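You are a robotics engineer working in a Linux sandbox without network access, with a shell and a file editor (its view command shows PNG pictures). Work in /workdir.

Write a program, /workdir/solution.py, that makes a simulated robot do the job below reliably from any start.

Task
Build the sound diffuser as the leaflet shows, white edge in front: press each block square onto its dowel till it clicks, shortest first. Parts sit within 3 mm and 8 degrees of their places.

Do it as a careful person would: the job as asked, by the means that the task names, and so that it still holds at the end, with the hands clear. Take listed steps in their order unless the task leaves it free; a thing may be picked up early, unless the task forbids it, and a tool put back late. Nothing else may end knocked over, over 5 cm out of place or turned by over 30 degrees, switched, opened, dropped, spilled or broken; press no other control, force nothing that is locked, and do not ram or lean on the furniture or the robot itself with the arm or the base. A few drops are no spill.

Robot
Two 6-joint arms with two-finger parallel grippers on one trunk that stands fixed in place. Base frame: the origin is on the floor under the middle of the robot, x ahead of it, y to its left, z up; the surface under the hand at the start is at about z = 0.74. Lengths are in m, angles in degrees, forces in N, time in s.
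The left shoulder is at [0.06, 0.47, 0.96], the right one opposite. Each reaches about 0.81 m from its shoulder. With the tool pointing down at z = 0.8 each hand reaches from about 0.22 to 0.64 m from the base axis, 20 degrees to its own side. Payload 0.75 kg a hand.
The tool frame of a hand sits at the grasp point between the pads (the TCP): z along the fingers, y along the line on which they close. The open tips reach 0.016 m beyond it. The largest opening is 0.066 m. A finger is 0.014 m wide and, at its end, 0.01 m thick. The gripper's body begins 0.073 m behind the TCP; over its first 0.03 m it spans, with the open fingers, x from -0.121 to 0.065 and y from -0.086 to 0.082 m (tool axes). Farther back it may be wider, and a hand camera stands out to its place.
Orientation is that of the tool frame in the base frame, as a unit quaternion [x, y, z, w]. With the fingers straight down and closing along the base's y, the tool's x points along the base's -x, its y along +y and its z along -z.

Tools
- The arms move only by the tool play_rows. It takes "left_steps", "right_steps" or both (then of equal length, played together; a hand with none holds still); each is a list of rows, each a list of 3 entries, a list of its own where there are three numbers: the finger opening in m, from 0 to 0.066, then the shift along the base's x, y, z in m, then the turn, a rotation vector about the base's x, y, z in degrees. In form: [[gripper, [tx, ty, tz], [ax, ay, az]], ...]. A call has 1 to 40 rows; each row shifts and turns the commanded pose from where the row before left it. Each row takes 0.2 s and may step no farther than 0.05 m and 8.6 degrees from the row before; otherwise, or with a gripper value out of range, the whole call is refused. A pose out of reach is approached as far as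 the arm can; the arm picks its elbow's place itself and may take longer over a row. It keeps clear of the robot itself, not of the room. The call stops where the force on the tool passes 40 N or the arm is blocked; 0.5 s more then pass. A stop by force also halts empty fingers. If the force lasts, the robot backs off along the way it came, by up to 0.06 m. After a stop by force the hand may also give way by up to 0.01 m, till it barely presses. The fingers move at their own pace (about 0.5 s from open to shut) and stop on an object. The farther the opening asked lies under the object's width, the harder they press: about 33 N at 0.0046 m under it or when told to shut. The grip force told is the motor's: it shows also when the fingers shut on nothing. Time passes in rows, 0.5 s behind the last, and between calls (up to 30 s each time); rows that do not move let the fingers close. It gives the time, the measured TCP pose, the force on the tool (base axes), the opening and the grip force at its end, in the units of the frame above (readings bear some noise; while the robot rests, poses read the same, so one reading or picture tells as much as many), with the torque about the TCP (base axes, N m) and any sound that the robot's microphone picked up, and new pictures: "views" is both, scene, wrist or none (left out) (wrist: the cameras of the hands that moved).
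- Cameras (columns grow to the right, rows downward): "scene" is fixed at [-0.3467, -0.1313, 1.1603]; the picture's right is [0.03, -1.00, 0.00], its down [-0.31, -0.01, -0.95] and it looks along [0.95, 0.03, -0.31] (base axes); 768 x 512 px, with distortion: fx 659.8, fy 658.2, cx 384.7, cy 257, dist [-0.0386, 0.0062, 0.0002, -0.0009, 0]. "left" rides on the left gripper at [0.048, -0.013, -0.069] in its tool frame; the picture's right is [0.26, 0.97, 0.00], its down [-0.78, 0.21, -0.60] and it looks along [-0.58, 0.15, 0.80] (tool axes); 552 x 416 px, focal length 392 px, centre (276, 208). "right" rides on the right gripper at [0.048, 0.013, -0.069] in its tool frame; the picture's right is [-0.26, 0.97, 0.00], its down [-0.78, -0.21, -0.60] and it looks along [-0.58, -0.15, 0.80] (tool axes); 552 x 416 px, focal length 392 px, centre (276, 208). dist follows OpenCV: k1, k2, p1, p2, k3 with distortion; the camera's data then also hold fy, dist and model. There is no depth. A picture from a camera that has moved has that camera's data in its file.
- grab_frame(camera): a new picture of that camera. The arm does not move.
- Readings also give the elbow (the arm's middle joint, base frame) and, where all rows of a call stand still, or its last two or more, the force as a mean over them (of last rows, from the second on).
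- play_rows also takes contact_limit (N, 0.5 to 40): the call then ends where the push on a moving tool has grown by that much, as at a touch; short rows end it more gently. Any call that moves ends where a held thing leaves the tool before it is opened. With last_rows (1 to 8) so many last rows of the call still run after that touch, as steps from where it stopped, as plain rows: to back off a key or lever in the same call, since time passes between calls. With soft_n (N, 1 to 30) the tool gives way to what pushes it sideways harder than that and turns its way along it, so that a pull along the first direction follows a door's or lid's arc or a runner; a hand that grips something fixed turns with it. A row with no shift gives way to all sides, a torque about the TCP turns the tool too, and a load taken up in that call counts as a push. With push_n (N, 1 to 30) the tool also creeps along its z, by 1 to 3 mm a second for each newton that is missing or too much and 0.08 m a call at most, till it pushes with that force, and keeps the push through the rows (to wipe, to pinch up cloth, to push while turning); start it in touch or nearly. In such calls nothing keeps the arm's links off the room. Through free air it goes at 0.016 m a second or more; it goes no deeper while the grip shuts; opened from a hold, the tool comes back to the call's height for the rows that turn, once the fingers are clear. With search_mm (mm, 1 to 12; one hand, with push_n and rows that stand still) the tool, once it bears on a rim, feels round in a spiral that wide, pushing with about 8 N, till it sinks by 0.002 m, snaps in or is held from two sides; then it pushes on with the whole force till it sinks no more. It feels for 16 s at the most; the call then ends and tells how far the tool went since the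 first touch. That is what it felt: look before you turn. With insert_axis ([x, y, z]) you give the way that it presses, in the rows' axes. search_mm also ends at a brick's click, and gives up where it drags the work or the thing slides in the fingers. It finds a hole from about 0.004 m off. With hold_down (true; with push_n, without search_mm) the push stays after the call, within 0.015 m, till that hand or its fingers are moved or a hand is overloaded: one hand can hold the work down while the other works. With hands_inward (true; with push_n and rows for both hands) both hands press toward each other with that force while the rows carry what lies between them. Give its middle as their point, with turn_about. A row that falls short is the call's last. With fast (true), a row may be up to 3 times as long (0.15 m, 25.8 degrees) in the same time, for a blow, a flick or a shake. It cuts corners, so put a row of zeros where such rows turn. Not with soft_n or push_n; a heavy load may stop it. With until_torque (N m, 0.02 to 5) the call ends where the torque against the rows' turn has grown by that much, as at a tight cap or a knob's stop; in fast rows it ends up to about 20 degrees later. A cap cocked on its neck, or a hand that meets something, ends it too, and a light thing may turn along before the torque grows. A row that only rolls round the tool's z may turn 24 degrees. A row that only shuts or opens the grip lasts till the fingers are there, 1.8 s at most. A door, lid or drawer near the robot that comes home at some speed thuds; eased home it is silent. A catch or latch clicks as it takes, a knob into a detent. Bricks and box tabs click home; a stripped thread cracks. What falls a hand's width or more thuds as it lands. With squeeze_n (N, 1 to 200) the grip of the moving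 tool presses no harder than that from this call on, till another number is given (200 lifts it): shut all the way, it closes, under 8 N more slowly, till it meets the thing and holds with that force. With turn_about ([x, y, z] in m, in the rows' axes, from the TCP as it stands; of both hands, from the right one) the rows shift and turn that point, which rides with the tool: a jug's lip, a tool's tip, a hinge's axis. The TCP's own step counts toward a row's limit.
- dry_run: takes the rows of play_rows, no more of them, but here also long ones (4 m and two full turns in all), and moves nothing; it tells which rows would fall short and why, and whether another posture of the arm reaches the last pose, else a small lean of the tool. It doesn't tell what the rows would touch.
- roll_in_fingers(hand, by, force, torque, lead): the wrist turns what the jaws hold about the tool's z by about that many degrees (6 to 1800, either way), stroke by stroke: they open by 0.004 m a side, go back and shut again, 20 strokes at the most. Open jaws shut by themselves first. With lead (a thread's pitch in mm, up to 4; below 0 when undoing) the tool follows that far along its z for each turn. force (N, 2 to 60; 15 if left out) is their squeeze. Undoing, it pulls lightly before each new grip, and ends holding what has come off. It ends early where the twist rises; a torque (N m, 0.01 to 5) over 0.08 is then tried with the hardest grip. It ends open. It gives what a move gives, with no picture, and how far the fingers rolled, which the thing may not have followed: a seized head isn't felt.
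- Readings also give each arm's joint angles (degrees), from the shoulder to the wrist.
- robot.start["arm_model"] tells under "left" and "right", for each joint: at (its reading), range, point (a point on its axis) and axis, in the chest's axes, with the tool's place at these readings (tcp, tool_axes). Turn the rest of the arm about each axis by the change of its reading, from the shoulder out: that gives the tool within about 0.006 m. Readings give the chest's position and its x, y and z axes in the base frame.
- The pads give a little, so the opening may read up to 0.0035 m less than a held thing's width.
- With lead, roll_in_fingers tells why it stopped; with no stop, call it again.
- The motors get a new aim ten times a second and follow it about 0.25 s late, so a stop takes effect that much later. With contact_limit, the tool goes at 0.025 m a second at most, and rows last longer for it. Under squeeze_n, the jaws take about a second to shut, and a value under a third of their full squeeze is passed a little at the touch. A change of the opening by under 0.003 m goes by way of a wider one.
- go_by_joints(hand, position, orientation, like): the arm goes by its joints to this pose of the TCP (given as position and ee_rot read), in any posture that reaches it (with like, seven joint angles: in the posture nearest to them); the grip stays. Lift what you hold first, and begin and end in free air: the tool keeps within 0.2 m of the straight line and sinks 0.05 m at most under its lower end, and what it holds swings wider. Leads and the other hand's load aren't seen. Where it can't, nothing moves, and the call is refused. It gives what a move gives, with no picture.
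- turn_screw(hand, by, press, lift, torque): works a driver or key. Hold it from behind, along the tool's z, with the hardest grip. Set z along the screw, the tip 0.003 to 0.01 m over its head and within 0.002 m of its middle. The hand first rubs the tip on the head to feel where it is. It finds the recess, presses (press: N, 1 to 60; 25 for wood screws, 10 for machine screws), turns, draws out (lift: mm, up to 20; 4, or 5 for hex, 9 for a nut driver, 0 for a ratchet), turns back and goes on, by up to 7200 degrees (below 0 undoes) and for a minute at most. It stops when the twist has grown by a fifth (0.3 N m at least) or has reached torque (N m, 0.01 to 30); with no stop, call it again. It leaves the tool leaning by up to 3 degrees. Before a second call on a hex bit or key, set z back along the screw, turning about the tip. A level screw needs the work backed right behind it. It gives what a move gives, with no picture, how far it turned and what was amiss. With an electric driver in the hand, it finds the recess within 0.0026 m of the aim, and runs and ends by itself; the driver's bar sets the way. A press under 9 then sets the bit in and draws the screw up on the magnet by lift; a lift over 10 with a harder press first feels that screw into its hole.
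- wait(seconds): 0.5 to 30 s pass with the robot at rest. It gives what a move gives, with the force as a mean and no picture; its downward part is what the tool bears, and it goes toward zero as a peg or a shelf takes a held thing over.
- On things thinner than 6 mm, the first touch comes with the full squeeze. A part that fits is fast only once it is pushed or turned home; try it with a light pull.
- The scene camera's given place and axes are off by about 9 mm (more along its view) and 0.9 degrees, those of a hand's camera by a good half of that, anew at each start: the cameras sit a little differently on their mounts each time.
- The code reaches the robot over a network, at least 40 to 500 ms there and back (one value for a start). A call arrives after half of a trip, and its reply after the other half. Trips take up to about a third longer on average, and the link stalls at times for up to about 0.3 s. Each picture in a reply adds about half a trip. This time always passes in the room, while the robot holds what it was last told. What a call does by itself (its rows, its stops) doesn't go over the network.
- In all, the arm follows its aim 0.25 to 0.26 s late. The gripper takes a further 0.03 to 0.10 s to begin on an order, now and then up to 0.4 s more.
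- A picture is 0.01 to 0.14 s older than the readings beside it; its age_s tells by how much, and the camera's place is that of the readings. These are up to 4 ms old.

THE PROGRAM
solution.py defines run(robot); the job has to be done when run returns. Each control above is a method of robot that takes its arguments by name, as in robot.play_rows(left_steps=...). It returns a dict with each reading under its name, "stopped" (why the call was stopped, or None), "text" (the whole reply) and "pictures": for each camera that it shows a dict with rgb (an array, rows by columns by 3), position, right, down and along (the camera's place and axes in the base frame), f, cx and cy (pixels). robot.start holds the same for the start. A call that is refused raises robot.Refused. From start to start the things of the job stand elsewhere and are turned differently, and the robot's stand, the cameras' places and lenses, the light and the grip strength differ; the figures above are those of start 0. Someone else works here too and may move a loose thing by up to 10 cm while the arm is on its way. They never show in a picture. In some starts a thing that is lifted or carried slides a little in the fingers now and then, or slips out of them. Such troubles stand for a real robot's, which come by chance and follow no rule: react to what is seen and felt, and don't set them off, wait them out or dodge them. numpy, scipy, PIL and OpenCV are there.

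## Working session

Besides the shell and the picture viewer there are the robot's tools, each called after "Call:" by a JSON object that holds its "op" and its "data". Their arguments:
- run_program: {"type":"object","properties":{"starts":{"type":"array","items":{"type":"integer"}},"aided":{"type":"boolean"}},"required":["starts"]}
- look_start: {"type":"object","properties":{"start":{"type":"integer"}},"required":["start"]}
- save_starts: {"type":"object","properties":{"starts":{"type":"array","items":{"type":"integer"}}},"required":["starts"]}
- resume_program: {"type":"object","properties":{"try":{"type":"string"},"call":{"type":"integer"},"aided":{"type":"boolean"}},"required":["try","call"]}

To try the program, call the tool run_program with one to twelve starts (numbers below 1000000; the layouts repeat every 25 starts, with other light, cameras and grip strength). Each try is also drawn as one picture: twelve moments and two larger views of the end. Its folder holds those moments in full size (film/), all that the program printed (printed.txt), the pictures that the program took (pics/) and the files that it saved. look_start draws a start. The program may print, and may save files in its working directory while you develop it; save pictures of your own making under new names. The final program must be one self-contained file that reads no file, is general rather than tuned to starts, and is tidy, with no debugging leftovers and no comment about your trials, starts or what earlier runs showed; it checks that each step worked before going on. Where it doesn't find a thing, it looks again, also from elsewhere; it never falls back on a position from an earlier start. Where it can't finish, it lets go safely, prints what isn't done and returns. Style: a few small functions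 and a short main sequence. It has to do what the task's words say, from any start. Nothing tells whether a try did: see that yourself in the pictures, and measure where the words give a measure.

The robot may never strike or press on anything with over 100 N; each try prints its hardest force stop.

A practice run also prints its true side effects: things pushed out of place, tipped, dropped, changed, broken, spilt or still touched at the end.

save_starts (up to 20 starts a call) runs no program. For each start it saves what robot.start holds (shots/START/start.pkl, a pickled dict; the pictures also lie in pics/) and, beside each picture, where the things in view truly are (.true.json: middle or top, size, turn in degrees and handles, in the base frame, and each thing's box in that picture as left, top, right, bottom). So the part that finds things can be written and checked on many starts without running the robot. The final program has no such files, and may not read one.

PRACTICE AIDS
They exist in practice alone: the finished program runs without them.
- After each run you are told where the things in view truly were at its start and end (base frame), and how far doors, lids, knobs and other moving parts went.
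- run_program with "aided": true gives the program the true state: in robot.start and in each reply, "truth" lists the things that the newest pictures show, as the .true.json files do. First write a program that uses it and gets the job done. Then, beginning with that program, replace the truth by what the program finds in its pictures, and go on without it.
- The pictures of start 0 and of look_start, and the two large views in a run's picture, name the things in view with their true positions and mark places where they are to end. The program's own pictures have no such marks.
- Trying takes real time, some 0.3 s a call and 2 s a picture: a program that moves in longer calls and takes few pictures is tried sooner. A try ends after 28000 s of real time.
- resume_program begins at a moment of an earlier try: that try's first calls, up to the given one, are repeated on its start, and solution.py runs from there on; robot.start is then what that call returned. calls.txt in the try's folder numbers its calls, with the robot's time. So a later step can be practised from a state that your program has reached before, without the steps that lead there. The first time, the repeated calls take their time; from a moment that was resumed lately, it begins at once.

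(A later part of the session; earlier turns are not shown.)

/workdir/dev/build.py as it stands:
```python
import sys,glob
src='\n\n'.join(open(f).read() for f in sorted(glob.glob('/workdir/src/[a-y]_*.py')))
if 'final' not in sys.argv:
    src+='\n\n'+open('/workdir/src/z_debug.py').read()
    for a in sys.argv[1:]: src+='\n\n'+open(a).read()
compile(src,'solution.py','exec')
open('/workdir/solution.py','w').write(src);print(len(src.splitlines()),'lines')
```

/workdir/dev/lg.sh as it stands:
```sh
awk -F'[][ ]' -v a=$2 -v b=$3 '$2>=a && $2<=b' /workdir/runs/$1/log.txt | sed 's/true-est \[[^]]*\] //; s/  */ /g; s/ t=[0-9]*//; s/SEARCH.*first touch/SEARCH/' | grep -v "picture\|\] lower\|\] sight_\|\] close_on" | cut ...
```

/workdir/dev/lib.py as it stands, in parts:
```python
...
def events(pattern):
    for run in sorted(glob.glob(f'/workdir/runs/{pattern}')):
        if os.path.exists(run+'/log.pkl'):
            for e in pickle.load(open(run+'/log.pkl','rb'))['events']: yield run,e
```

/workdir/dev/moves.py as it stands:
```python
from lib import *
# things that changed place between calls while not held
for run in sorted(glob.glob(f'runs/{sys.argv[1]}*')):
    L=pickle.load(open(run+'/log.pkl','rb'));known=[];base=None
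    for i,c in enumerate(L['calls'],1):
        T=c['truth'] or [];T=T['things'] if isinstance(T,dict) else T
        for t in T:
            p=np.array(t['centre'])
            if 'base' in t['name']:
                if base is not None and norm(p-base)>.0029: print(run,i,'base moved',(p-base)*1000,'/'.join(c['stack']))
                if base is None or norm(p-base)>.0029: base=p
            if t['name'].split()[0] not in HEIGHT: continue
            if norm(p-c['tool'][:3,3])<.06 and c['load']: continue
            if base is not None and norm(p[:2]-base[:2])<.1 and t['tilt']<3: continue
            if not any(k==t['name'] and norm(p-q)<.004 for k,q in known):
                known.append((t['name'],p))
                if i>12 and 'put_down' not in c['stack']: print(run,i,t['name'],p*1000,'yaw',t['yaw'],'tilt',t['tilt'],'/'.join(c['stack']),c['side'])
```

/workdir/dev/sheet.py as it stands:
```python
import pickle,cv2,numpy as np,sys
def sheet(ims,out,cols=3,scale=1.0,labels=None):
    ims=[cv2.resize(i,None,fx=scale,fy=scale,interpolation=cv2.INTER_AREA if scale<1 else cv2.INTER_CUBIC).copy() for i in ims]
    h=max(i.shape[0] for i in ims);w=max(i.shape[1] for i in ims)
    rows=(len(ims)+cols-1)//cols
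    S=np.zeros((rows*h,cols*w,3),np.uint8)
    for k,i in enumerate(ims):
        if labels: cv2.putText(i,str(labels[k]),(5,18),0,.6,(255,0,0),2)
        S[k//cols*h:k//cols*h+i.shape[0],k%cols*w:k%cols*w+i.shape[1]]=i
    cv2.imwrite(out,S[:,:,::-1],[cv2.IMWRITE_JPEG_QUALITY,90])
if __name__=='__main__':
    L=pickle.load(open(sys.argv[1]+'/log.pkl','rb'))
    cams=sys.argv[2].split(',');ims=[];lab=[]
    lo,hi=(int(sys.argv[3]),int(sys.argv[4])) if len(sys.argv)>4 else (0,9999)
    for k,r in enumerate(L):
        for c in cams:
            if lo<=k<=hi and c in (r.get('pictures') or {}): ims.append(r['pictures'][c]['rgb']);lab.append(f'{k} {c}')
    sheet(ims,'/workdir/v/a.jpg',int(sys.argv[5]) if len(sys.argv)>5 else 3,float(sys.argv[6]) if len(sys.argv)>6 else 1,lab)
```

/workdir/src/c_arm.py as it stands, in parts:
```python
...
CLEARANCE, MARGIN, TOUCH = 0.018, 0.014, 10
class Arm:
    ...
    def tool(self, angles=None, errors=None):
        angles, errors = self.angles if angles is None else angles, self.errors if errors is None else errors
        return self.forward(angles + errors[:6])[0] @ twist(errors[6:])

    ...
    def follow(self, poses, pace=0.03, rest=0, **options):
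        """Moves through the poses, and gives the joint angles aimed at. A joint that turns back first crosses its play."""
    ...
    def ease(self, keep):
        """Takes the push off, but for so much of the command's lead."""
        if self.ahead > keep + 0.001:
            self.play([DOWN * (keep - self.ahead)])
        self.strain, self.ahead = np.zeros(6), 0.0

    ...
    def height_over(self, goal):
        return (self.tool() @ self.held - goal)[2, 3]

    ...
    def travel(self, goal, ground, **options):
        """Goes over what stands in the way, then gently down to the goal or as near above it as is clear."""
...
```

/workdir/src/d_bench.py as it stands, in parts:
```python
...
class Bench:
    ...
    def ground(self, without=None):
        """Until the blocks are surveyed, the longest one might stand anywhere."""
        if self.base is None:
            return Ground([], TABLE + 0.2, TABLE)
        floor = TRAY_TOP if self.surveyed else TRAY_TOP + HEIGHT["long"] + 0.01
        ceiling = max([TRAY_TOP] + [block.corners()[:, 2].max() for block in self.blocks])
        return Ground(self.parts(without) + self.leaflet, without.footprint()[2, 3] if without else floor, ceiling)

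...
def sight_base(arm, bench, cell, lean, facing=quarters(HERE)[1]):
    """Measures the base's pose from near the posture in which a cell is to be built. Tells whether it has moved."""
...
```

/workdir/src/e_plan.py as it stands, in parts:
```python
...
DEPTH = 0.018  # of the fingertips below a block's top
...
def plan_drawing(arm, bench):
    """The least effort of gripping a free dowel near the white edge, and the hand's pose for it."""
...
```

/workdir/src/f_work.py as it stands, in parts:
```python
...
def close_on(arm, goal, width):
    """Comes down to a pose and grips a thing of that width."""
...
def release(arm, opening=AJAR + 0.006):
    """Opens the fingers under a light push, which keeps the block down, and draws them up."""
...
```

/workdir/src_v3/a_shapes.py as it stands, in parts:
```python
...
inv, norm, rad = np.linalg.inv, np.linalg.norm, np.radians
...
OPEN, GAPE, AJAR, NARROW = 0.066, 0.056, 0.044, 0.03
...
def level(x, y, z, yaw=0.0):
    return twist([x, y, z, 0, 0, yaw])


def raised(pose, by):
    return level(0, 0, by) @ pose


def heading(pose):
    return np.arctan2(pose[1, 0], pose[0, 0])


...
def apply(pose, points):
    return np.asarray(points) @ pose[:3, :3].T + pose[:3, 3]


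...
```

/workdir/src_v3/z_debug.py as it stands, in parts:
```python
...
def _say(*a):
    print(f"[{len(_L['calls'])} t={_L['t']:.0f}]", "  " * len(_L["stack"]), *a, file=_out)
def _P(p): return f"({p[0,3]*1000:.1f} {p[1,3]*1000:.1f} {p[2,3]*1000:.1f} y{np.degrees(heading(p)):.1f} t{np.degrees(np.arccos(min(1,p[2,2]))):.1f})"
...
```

```bash
cd /workdir && cat > dev/x_base.py <<'E'
# ---- test footer: wrong base estimates, a base pushed far away, pops
import os; _S = int(os.getcwd().split("start")[-1]); _rng = np.random.default_rng(_S); _done = set()
class _Enough(Exception): pass
def _jolt(bench):
    a = _rng.uniform(0, 7); a = {0: -np.pi / 2, 1: np.pi, 2: -2.2}[len(_done) % 3]
    way = bench.tray[:3, :3] @ (0.076 * np.cos(a), 0.076 * np.sin(a), 0) * _rng.uniform(0.6, 1)
    bench.base = level(*way) @ bench.base @ level(0, 0, 0, _rng.uniform(-.25, .25)); _say("JOLT", way * 1000)
_ph0, _cb0, _bn0 = press_home, check_base, build_next
_skip = [0]
def check_base(arm, bench):
    if _skip[0]: _skip[0] -= 1; return
    _cb0(arm, bench)
def press_home(arm, bench, cell, facing):
    n = len(bench.built)
    if _S in (1, 3) and n in (0, 1, 2, 5) and n not in _done:
        _jolt(bench); _done.add(n); _skip[0] = int(n != 1)
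    _ph0(arm, bench, cell, facing)
    if _S == 4 and n in (1, 4, 8, 12):
        for _ in range(5):
            arm.ease(0); arm.follow([raised(arm.tool(), 0.003)], pace=0.004)
            if arm.sounds[-1] == "pop": break
        _say("LIFTED", arm.height_over(bench.base @ facing) * 1000, arm.sounds[-3:])
def _push_away(arm, bench, total):
    old = bench.base
    for _ in range(3):
        sight_base(arm, bench, (3, 2), rad(20)); way = total / 3; here = bench.base
        bench.base = level(*way) @ here; cost, hand = plan_drawing(arm, bench); bench.base = here
        if cost == np.inf: break
        hand = level(*-way) @ hand; arm.grip = NARROW
        arm.travel(raised(hand, DEPTH + CLEARANCE), bench.ground()); close_on(arm, hand, 0.008)
        arm.follow([level(*share * way) @ hand for share in np.linspace(0.2, 1, 5)], pace=0.006)
        bench.base = level(*way) @ here; release(arm, NARROW)
    _say("PUSHED", _P(bench.base)); bench.base = old
def build_next(bench):
    if _S in (21, 2) and "push" not in _done:
        _done.add("push"); _push_away(bench.arms[0], bench, bench.tray[:3, :3] @ (0.0 if _S == 21 else 0.05, 0.08 if _S == 21 else 0.06, 0))
    if len(bench.built) >= {1: 6, 3: 6, 4: 15}.get(_S, 6): raise _Enough()
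    _bn0(bench)
E
python dev/build.py dev/x_base.py
```

```text
1540 lines
```

Call:
{"op": "run_program", "data": {"starts": [1,3,4,21,2], "aided": true}}

```text
start 1: the program ran to its end; ended at 1403 s after 424 calls; force stops 0; side effects: none; picture: runs/022_start1/film.png
truly, at the start (base frame, m): diffuser base middle [0.554, -0.143, 0.761], turned -57.0 degrees; low block middle [0.332, 0.137, 0.774], turned -45.0 degrees; short block middle [0.283, 0.088, 0.761], turned -45.0 degrees; tall block middle [0.38, 0.186, 0.786], turned -45.0 degrees; short block middle [0.332, 0.04, 0.761], turned -45.0 degrees; long block middle [0.429, 0.235, 0.799], turned -45.0 degrees; low block middle [0.381, 0.089, 0.774], turned -45.0 degrees; long block middle [0.478, 0.187, 0.799], turned -45.0 degrees; short block middle [0.381, -0.009, 0.761], turned -45.0 degrees; tall block middle [0.429, 0.138, 0.786], turned -45.0 degrees; long block middle [0.527, 0.138, 0.799], turned -45.0 degrees; tall block middle [0.478, 0.089, 0.786], turned -45.0 degrees; tall block middle [0.527, 0.04, 0.786], turned -45.0 degrees; low block middle [0.43, 0.04, 0.774], turned -45.0 degrees; short block middle [0.43, -0.058, 0.761], turned -45.0 degrees; low block middle [0.479, -0.009, 0.774], turned -45.0 degrees
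truly, at the end (base frame, m): diffuser base middle [0.555, -0.143, 0.761], turned -56.0 degrees; low block middle [0.332, 0.138, 0.774], turned -45.0 degrees; short block middle [0.538, -0.082, 0.781], turned -56.0 degrees; tall block middle [0.38, 0.186, 0.786], turned -45.0 degrees; long block middle [0.429, 0.235, 0.799], turned -45.0 degrees; low block middle [0.638, -0.16, 0.793], turned -57.0 degrees; long block middle [0.478, 0.187, 0.799], turned -45.0 degrees; short block middle [0.538, -0.226, 0.781], turned -56.0 degrees; tall block middle [0.429, 0.138, 0.786], turned -45.0 degrees; long block middle [0.527, 0.138, 0.799], turned -45.0 degrees; tall block middle [0.478, 0.089, 0.786], turned -45.0 degrees; tall block middle [0.528, 0.041, 0.786], turned -45.0 degrees; low block middle [0.43, 0.04, 0.774], turned -45.0 degrees; short block middle [0.616, -0.126, 0.781], turned -57.0 degrees; low block middle [0.594, -0.093, 0.793], turned -57.0 degrees; diffuser leaflet middle [0.844, -0.025, 0.873], turned -43.0 degrees
Trouble: the base has been moved
Trouble: the base has been moved
Trouble: a block seems to have been moved
Trouble: the base has been moved
Trouble: a short block is not where it was
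Trouble: the base has been moved
line 1496, in run
    try: _run(robot)
         ~~~~^^^^^^^
  File "solution.py", line 1392, in run
    while not succeeds(work_on, bench, bool(mishaps)):
              ~~~~~~~~^^^^^^^^^^^^^^^^^^^^^^^^^^^^^^^
  File "solution.py", line 1375, in succeeds
    step(*arguments)
    ~~~~^^^^^^^^^^^^
  File "solution.py", line 1369, in work_on
    build_next(bench)
    ~~~~~~~~~~^^^^^^^
  File "solution.py", line 1539, in build_next
    if len(bench.built) >= {1: 6, 3: 6, 4: 15}.get(_S, 6): raise _Enough()
                                                           ^^^^^^^^^^^^^^^
<run_path>._Enough

start 3: the program ran to its end; ended at 731 s after 396 calls; force stops 0; side effects: none; picture: runs/022_start3/film.png
truly, at the start (base frame, m): diffuser base middle [0.588, -0.136, 0.761], turned -51.0 degrees; low block middle [0.35, 0.149, 0.774], turned -46.0 degrees; short block middle [0.301, 0.101, 0.761], turned -46.0 degrees; tall block middle [0.4, 0.197, 0.786], turned -46.0 degrees; short block middle [0.349, 0.051, 0.761], turned -46.0 degrees; long block middle [0.449, 0.245, 0.799], turned -46.0 degrees; low block middle [0.398, 0.099, 0.774], turned -46.0 degrees; long block middle [0.497, 0.195, 0.799], turned -46.0 degrees; short block middle [0.397, 0.002, 0.761], turned -46.0 degrees; tall block middle [0.448, 0.147, 0.786], turned -46.0 degrees; long block middle [0.546, 0.146, 0.799], turned -46.0 degrees; tall block middle [0.496, 0.098, 0.786], turned -46.0 degrees; tall block middle [0.544, 0.048, 0.786], turned -46.0 degrees; low block middle [0.447, 0.05, 0.774], turned -46.0 degrees; short block middle [0.445, -0.048, 0.761], turned -46.0 degrees; low block middle [0.495, 0.0, 0.774], turned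 -46.0 degrees
truly, at the end (base frame, m): diffuser base middle [0.588, -0.136, 0.761], turned -50.0 degrees; low block middle [0.351, 0.15, 0.774], turned -46.0 degrees; short block middle [0.529, -0.159, 0.781], turned -140.0 degrees; tall block middle [0.4, 0.197, 0.786], turned -46.0 degrees; short block middle [0.647, -0.113, 0.781], turned -51.0 degrees; long block middle [0.45, 0.245, 0.799], turned -46.0 degrees; low block middle [0.399, 0.099, 0.774], turned -46.0 degrees; long block middle [0.498, 0.196, 0.799], turned -46.0 degrees; short block middle [0.565, -0.077, 0.781], turned -50.0 degrees; tall block middle [0.448, 0.147, 0.786], turned -46.0 degrees; long block middle [0.546, 0.146, 0.799], turned -46.0 degrees; tall block middle [0.496, 0.098, 0.786], turned -46.0 degrees; tall block middle [0.544, 0.048, 0.786], turned -46.0 degrees; low block middle [0.621, -0.082, 0.793], turned -51.0 degrees; short block middle [0.58, -0.221, 0.781], turned -51.0 degrees; low block middle [0.672, -0.144, 0.793], turned -50.0 degrees
Trouble: the base has been moved
Trouble: the base has been moved
Trouble: the hand can't get to the dowel for a short block
Trouble: the base has been moved
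Trouble: the base has been moved
line 1496, in run
    try: _run(robot)
         ~~~~^^^^^^^
  File "solution.py", line 1392, in run
    while not succeeds(work_on, bench, bool(mishaps)):
              ~~~~~~~~^^^^^^^^^^^^^^^^^^^^^^^^^^^^^^^
  File "solution.py", line 1375, in succeeds
    step(*arguments)
    ~~~~^^^^^^^^^^^^
  File "solution.py", line 1369, in work_on
    build_next(bench)
    ~~~~~~~~~~^^^^^^^
  File "solution.py", line 1539, in build_next
    if len(bench.built) >= {1: 6, 3: 6, 4: 15}.get(_S, 6): raise _Enough()
                                                           ^^^^^^^^^^^^^^^
<run_path>._Enough

start 4: the program ran to its end; ended at 1221 s after 620 calls; force stops 0; side effects: none; picture: runs/022_start4/film.png
truly, at the start (base frame, m): diffuser base middle [0.6, -0.128, 0.761], turned -46.0 degrees; low block middle [0.337, 0.13, 0.774], turned -45.0 degrees; short block middle [0.289, 0.081, 0.761], turned -45.0 degrees; tall block middle [0.386, 0.179, 0.786], turned -45.0 degrees; short block middle [0.337, 0.033, 0.761], turned -45.0 degrees; long block middle [0.435, 0.228, 0.799], turned -45.0 degrees; low block middle [0.386, 0.081, 0.774], turned -45.0 degrees; long block middle [0.484, 0.179, 0.799], turned -45.0 degrees; short block middle [0.386, -0.016, 0.761], turned -45.0 degrees; tall block middle [0.435, 0.13, 0.786], turned -45.0 degrees; long block middle [0.532, 0.13, 0.799], turned -45.0 degrees; tall block middle [0.484, 0.081, 0.786], turned -45.0 degrees; tall block middle [0.532, 0.033, 0.786], turned -45.0 degrees; low block middle [0.435, 0.033, 0.774], turned -45.0 degrees; short block middle [0.435, -0.065, 0.761], turned -45.0 degrees; low block middle [0.484, -0.016, 0.774], turned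 -45.0 degrees
truly, at the end (base frame, m): diffuser base middle [0.597, -0.13, 0.761], turned -46.0 degrees; low block middle [0.512, -0.129, 0.793], turned -46.0 degrees; tall block middle [0.568, -0.187, 0.806], turned -135.0 degrees; short block middle [0.54, -0.158, 0.781], turned -136.0 degrees; long block middle [0.541, -0.101, 0.818], turned -46.0 degrees; low block middle [0.682, -0.131, 0.793], turned -45.0 degrees; long block middle [0.625, -0.187, 0.818], turned -46.0 degrees; short block middle [0.596, -0.215, 0.781], turned -46.0 degrees; tall block middle [0.597, -0.102, 0.806], turned -46.0 degrees; long block middle [0.625, -0.131, 0.818], turned -46.0 degrees; tall block middle [0.598, -0.046, 0.806], turned -46.0 degrees; tall block middle [0.653, -0.159, 0.806], turned -45.0 degrees; low block middle [0.597, -0.159, 0.793], turned -46.0 degrees; short block middle [0.569, -0.074, 0.781], turned -46.0 degrees; low block middle [0.626, -0.074, 0.793], turned -46.0 degrees; block board middle [0.435, 0.081, 0.744], turned -45.0 degrees
Trouble: the block is not in the fingers
Trouble: the block is not in the fingers
15 of 15 blocks are pressed on.

start 21: the program ran to its end; ended at 774 s after 315 calls; force stops 0; side effects: none; picture: runs/022_start21/film.png
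truly, at the start (base frame, m): diffuser base middle [0.593, -0.046, 0.761], turned -50.0 degrees; low block middle [0.373, 0.236, 0.774], turned -45.0 degrees; short block middle [0.324, 0.187, 0.761], turned -45.0 degrees; tall block middle [0.421, 0.285, 0.786], turned -45.0 degrees; short block middle [0.373, 0.139, 0.761], turned -45.0 degrees; long block middle [0.47, 0.334, 0.799], turned -45.0 degrees; low block middle [0.421, 0.187, 0.774], turned -45.0 degrees; long block middle [0.519, 0.285, 0.799], turned -45.0 degrees; short block middle [0.402, 0.081, 0.761], turned 43.0 degrees; tall block middle [0.47, 0.236, 0.786], turned -45.0 degrees; long block middle [0.568, 0.236, 0.799], turned -45.0 degrees; tall block middle [0.519, 0.187, 0.786], turned -45.0 degrees; tall block middle [0.568, 0.139, 0.786], turned -45.0 degrees; low block middle [0.47, 0.139, 0.774], turned -45.0 degrees; short block middle [0.47, 0.041, 0.761], turned -45.0 degrees; low block middle [0.519, 0.09, 0.774], turned -45.0 degrees
truly, at the end (base frame, m): diffuser base middle [0.57, -0.071, 0.761], turned -53.0 degrees; low block middle [0.606, -0.019, 0.793], turned 126.0 degrees; tall block middle [0.421, 0.285, 0.786], turned -45.0 degrees; short block middle [0.557, -0.155, 0.781], turned -54.0 degrees; long block middle [0.47, 0.334, 0.799], turned -45.0 degrees; low block middle [0.421, 0.187, 0.774], turned -45.0 degrees; long block middle [0.519, 0.285, 0.799], turned -45.0 degrees; short block middle [0.55, -0.011, 0.781], turned 36.0 degrees; tall block middle [0.44, 0.239, 0.786], turned -45.0 degrees; long block middle [0.568, 0.236, 0.799], turned -45.0 degrees; tall block middle [0.519, 0.187, 0.786], turned -45.0 degrees; tall block middle [0.568, 0.139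, 0.786], turned -45.0 degrees; low block middle [0.47, 0.139, 0.774], turned -45.0 degrees; short block middle [0.63, -0.051, 0.781], turned -54.0 degrees; low block middle [0.654, -0.083, 0.793], turned -54.0 degrees; block board middle [0.47, 0.187, 0.744], turned -45.0 degrees
Trouble: the left camera doesn't find its bearings
line 1496, in run
    try: _run(robot)
         ~~~~^^^^^^^
  File "solution.py", line 1392, in run
    while not succeeds(work_on, bench, bool(mishaps)):
              ~~~~~~~~^^^^^^^^^^^^^^^^^^^^^^^^^^^^^^^
  File "solution.py", line 1375, in succeeds
    step(*arguments)
    ~~~~^^^^^^^^^^^^
  File "solution.py", line 1369, in work_on
    build_next(bench)
    ~~~~~~~~~~^^^^^^^
  File "solution.py", line 1539, in build_next
    if len(bench.built) >= {1: 6, 3: 6, 4: 15}.get(_S, 6): raise _Enough()
                                                           ^^^^^^^^^^^^^^^
<run_path>._Enough

start 2: the program ran to its end; ended at 652 s after 325 calls; force stops 0; side effects: none; picture: runs/022_start2/film.png
truly, at the start (base frame, m): diffuser base middle [0.573, -0.13, 0.761], turned -53.0 degrees; low block middle [0.326, 0.128, 0.774], turned -45.0 degrees; short block middle [0.277, 0.08, 0.761], turned -45.0 degrees; tall block middle [0.375, 0.177, 0.786], turned -45.0 degrees; short block middle [0.326, 0.031, 0.761], turned -45.0 degrees; long block middle [0.425, 0.225, 0.799], turned -45.0 degrees; low block middle [0.375, 0.079, 0.774], turned -45.0 degrees; long block middle [0.473, 0.176, 0.799], turned -45.0 degrees; short block middle [0.374, -0.018, 0.761], turned -45.0 degrees; tall block middle [0.424, 0.128, 0.786], turned -45.0 degrees; long block middle [0.521, 0.127, 0.799], turned -45.0 degrees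; tall block middle [0.472, 0.079, 0.786], turned -45.0 degrees; tall block middle [0.521, 0.03, 0.786], turned -45.0 degrees; low block middle [0.423, 0.03, 0.774], turned -45.0 degrees; short block middle [0.423, -0.067, 0.761], turned -45.0 degrees; low block middle [0.472, -0.019, 0.774], turned -45.0 degrees
truly, at the end (base frame, m): diffuser base middle [0.639, -0.128, 0.761], turned -43.0 degrees; low block middle [0.723, -0.125, 0.793], turned -43.0 degrees; short block middle [0.583, -0.159, 0.781], turned -132.0 degrees; tall block middle [0.375, 0.177, 0.786], turned -45.0 degrees; short block middle [0.642, -0.213, 0.781], turned -43.0 degrees; long block middle [0.425, 0.225, 0.799], turned -45.0 degrees; low block middle [0.665, -0.071, 0.793], turned -43.0 degrees; long block middle [0.473, 0.176, 0.799], turned -45.0 degrees; short block middle [0.608, -0.073, 0.781], turned -43.0 degrees; tall block middle [0.424, 0.128, 0.786], turned -45.0 degrees; long block middle [0.521, 0.127, 0.799], turned -45.0 degrees; tall block middle [0.472, 0.079, 0.786], turned -45.0 degrees; tall block middle [0.521, 0.03, 0.786], turned -45.0 degrees; low block middle [0.423, 0.03, 0.774], turned -45.0 degrees; short block middle [0.694, -0.098, 0.781], turned -133.0 degrees; low block middle [0.473, -0.018, 0.774], turned -42.0 degrees
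Trouble: the hand can't get to the dowel for a short block
Trouble: the hand can't get to the dowel for a short block
line 1496, in run
    try: _run(robot)
         ~~~~^^^^^^^
  File "solution.py", line 1392, in run
    while not succeeds(work_on, bench, bool(mishaps)):
              ~~~~~~~~^^^^^^^^^^^^^^^^^^^^^^^^^^^^^^^
  File "solution.py", line 1375, in succeeds
    step(*arguments)
    ~~~~^^^^^^^^^^^^
  File "solution.py", line 1369, in work_on
    build_next(bench)
    ~~~~~~~~~~^^^^^^^
  File "solution.py", line 1539, in build_next
    if len(bench.built) >= {1: 6, 3: 6, 4: 15}.get(_S, 6): raise _Enough()
                                                           ^^^^^^^^^^^^^^^
<run_path>._Enough
```

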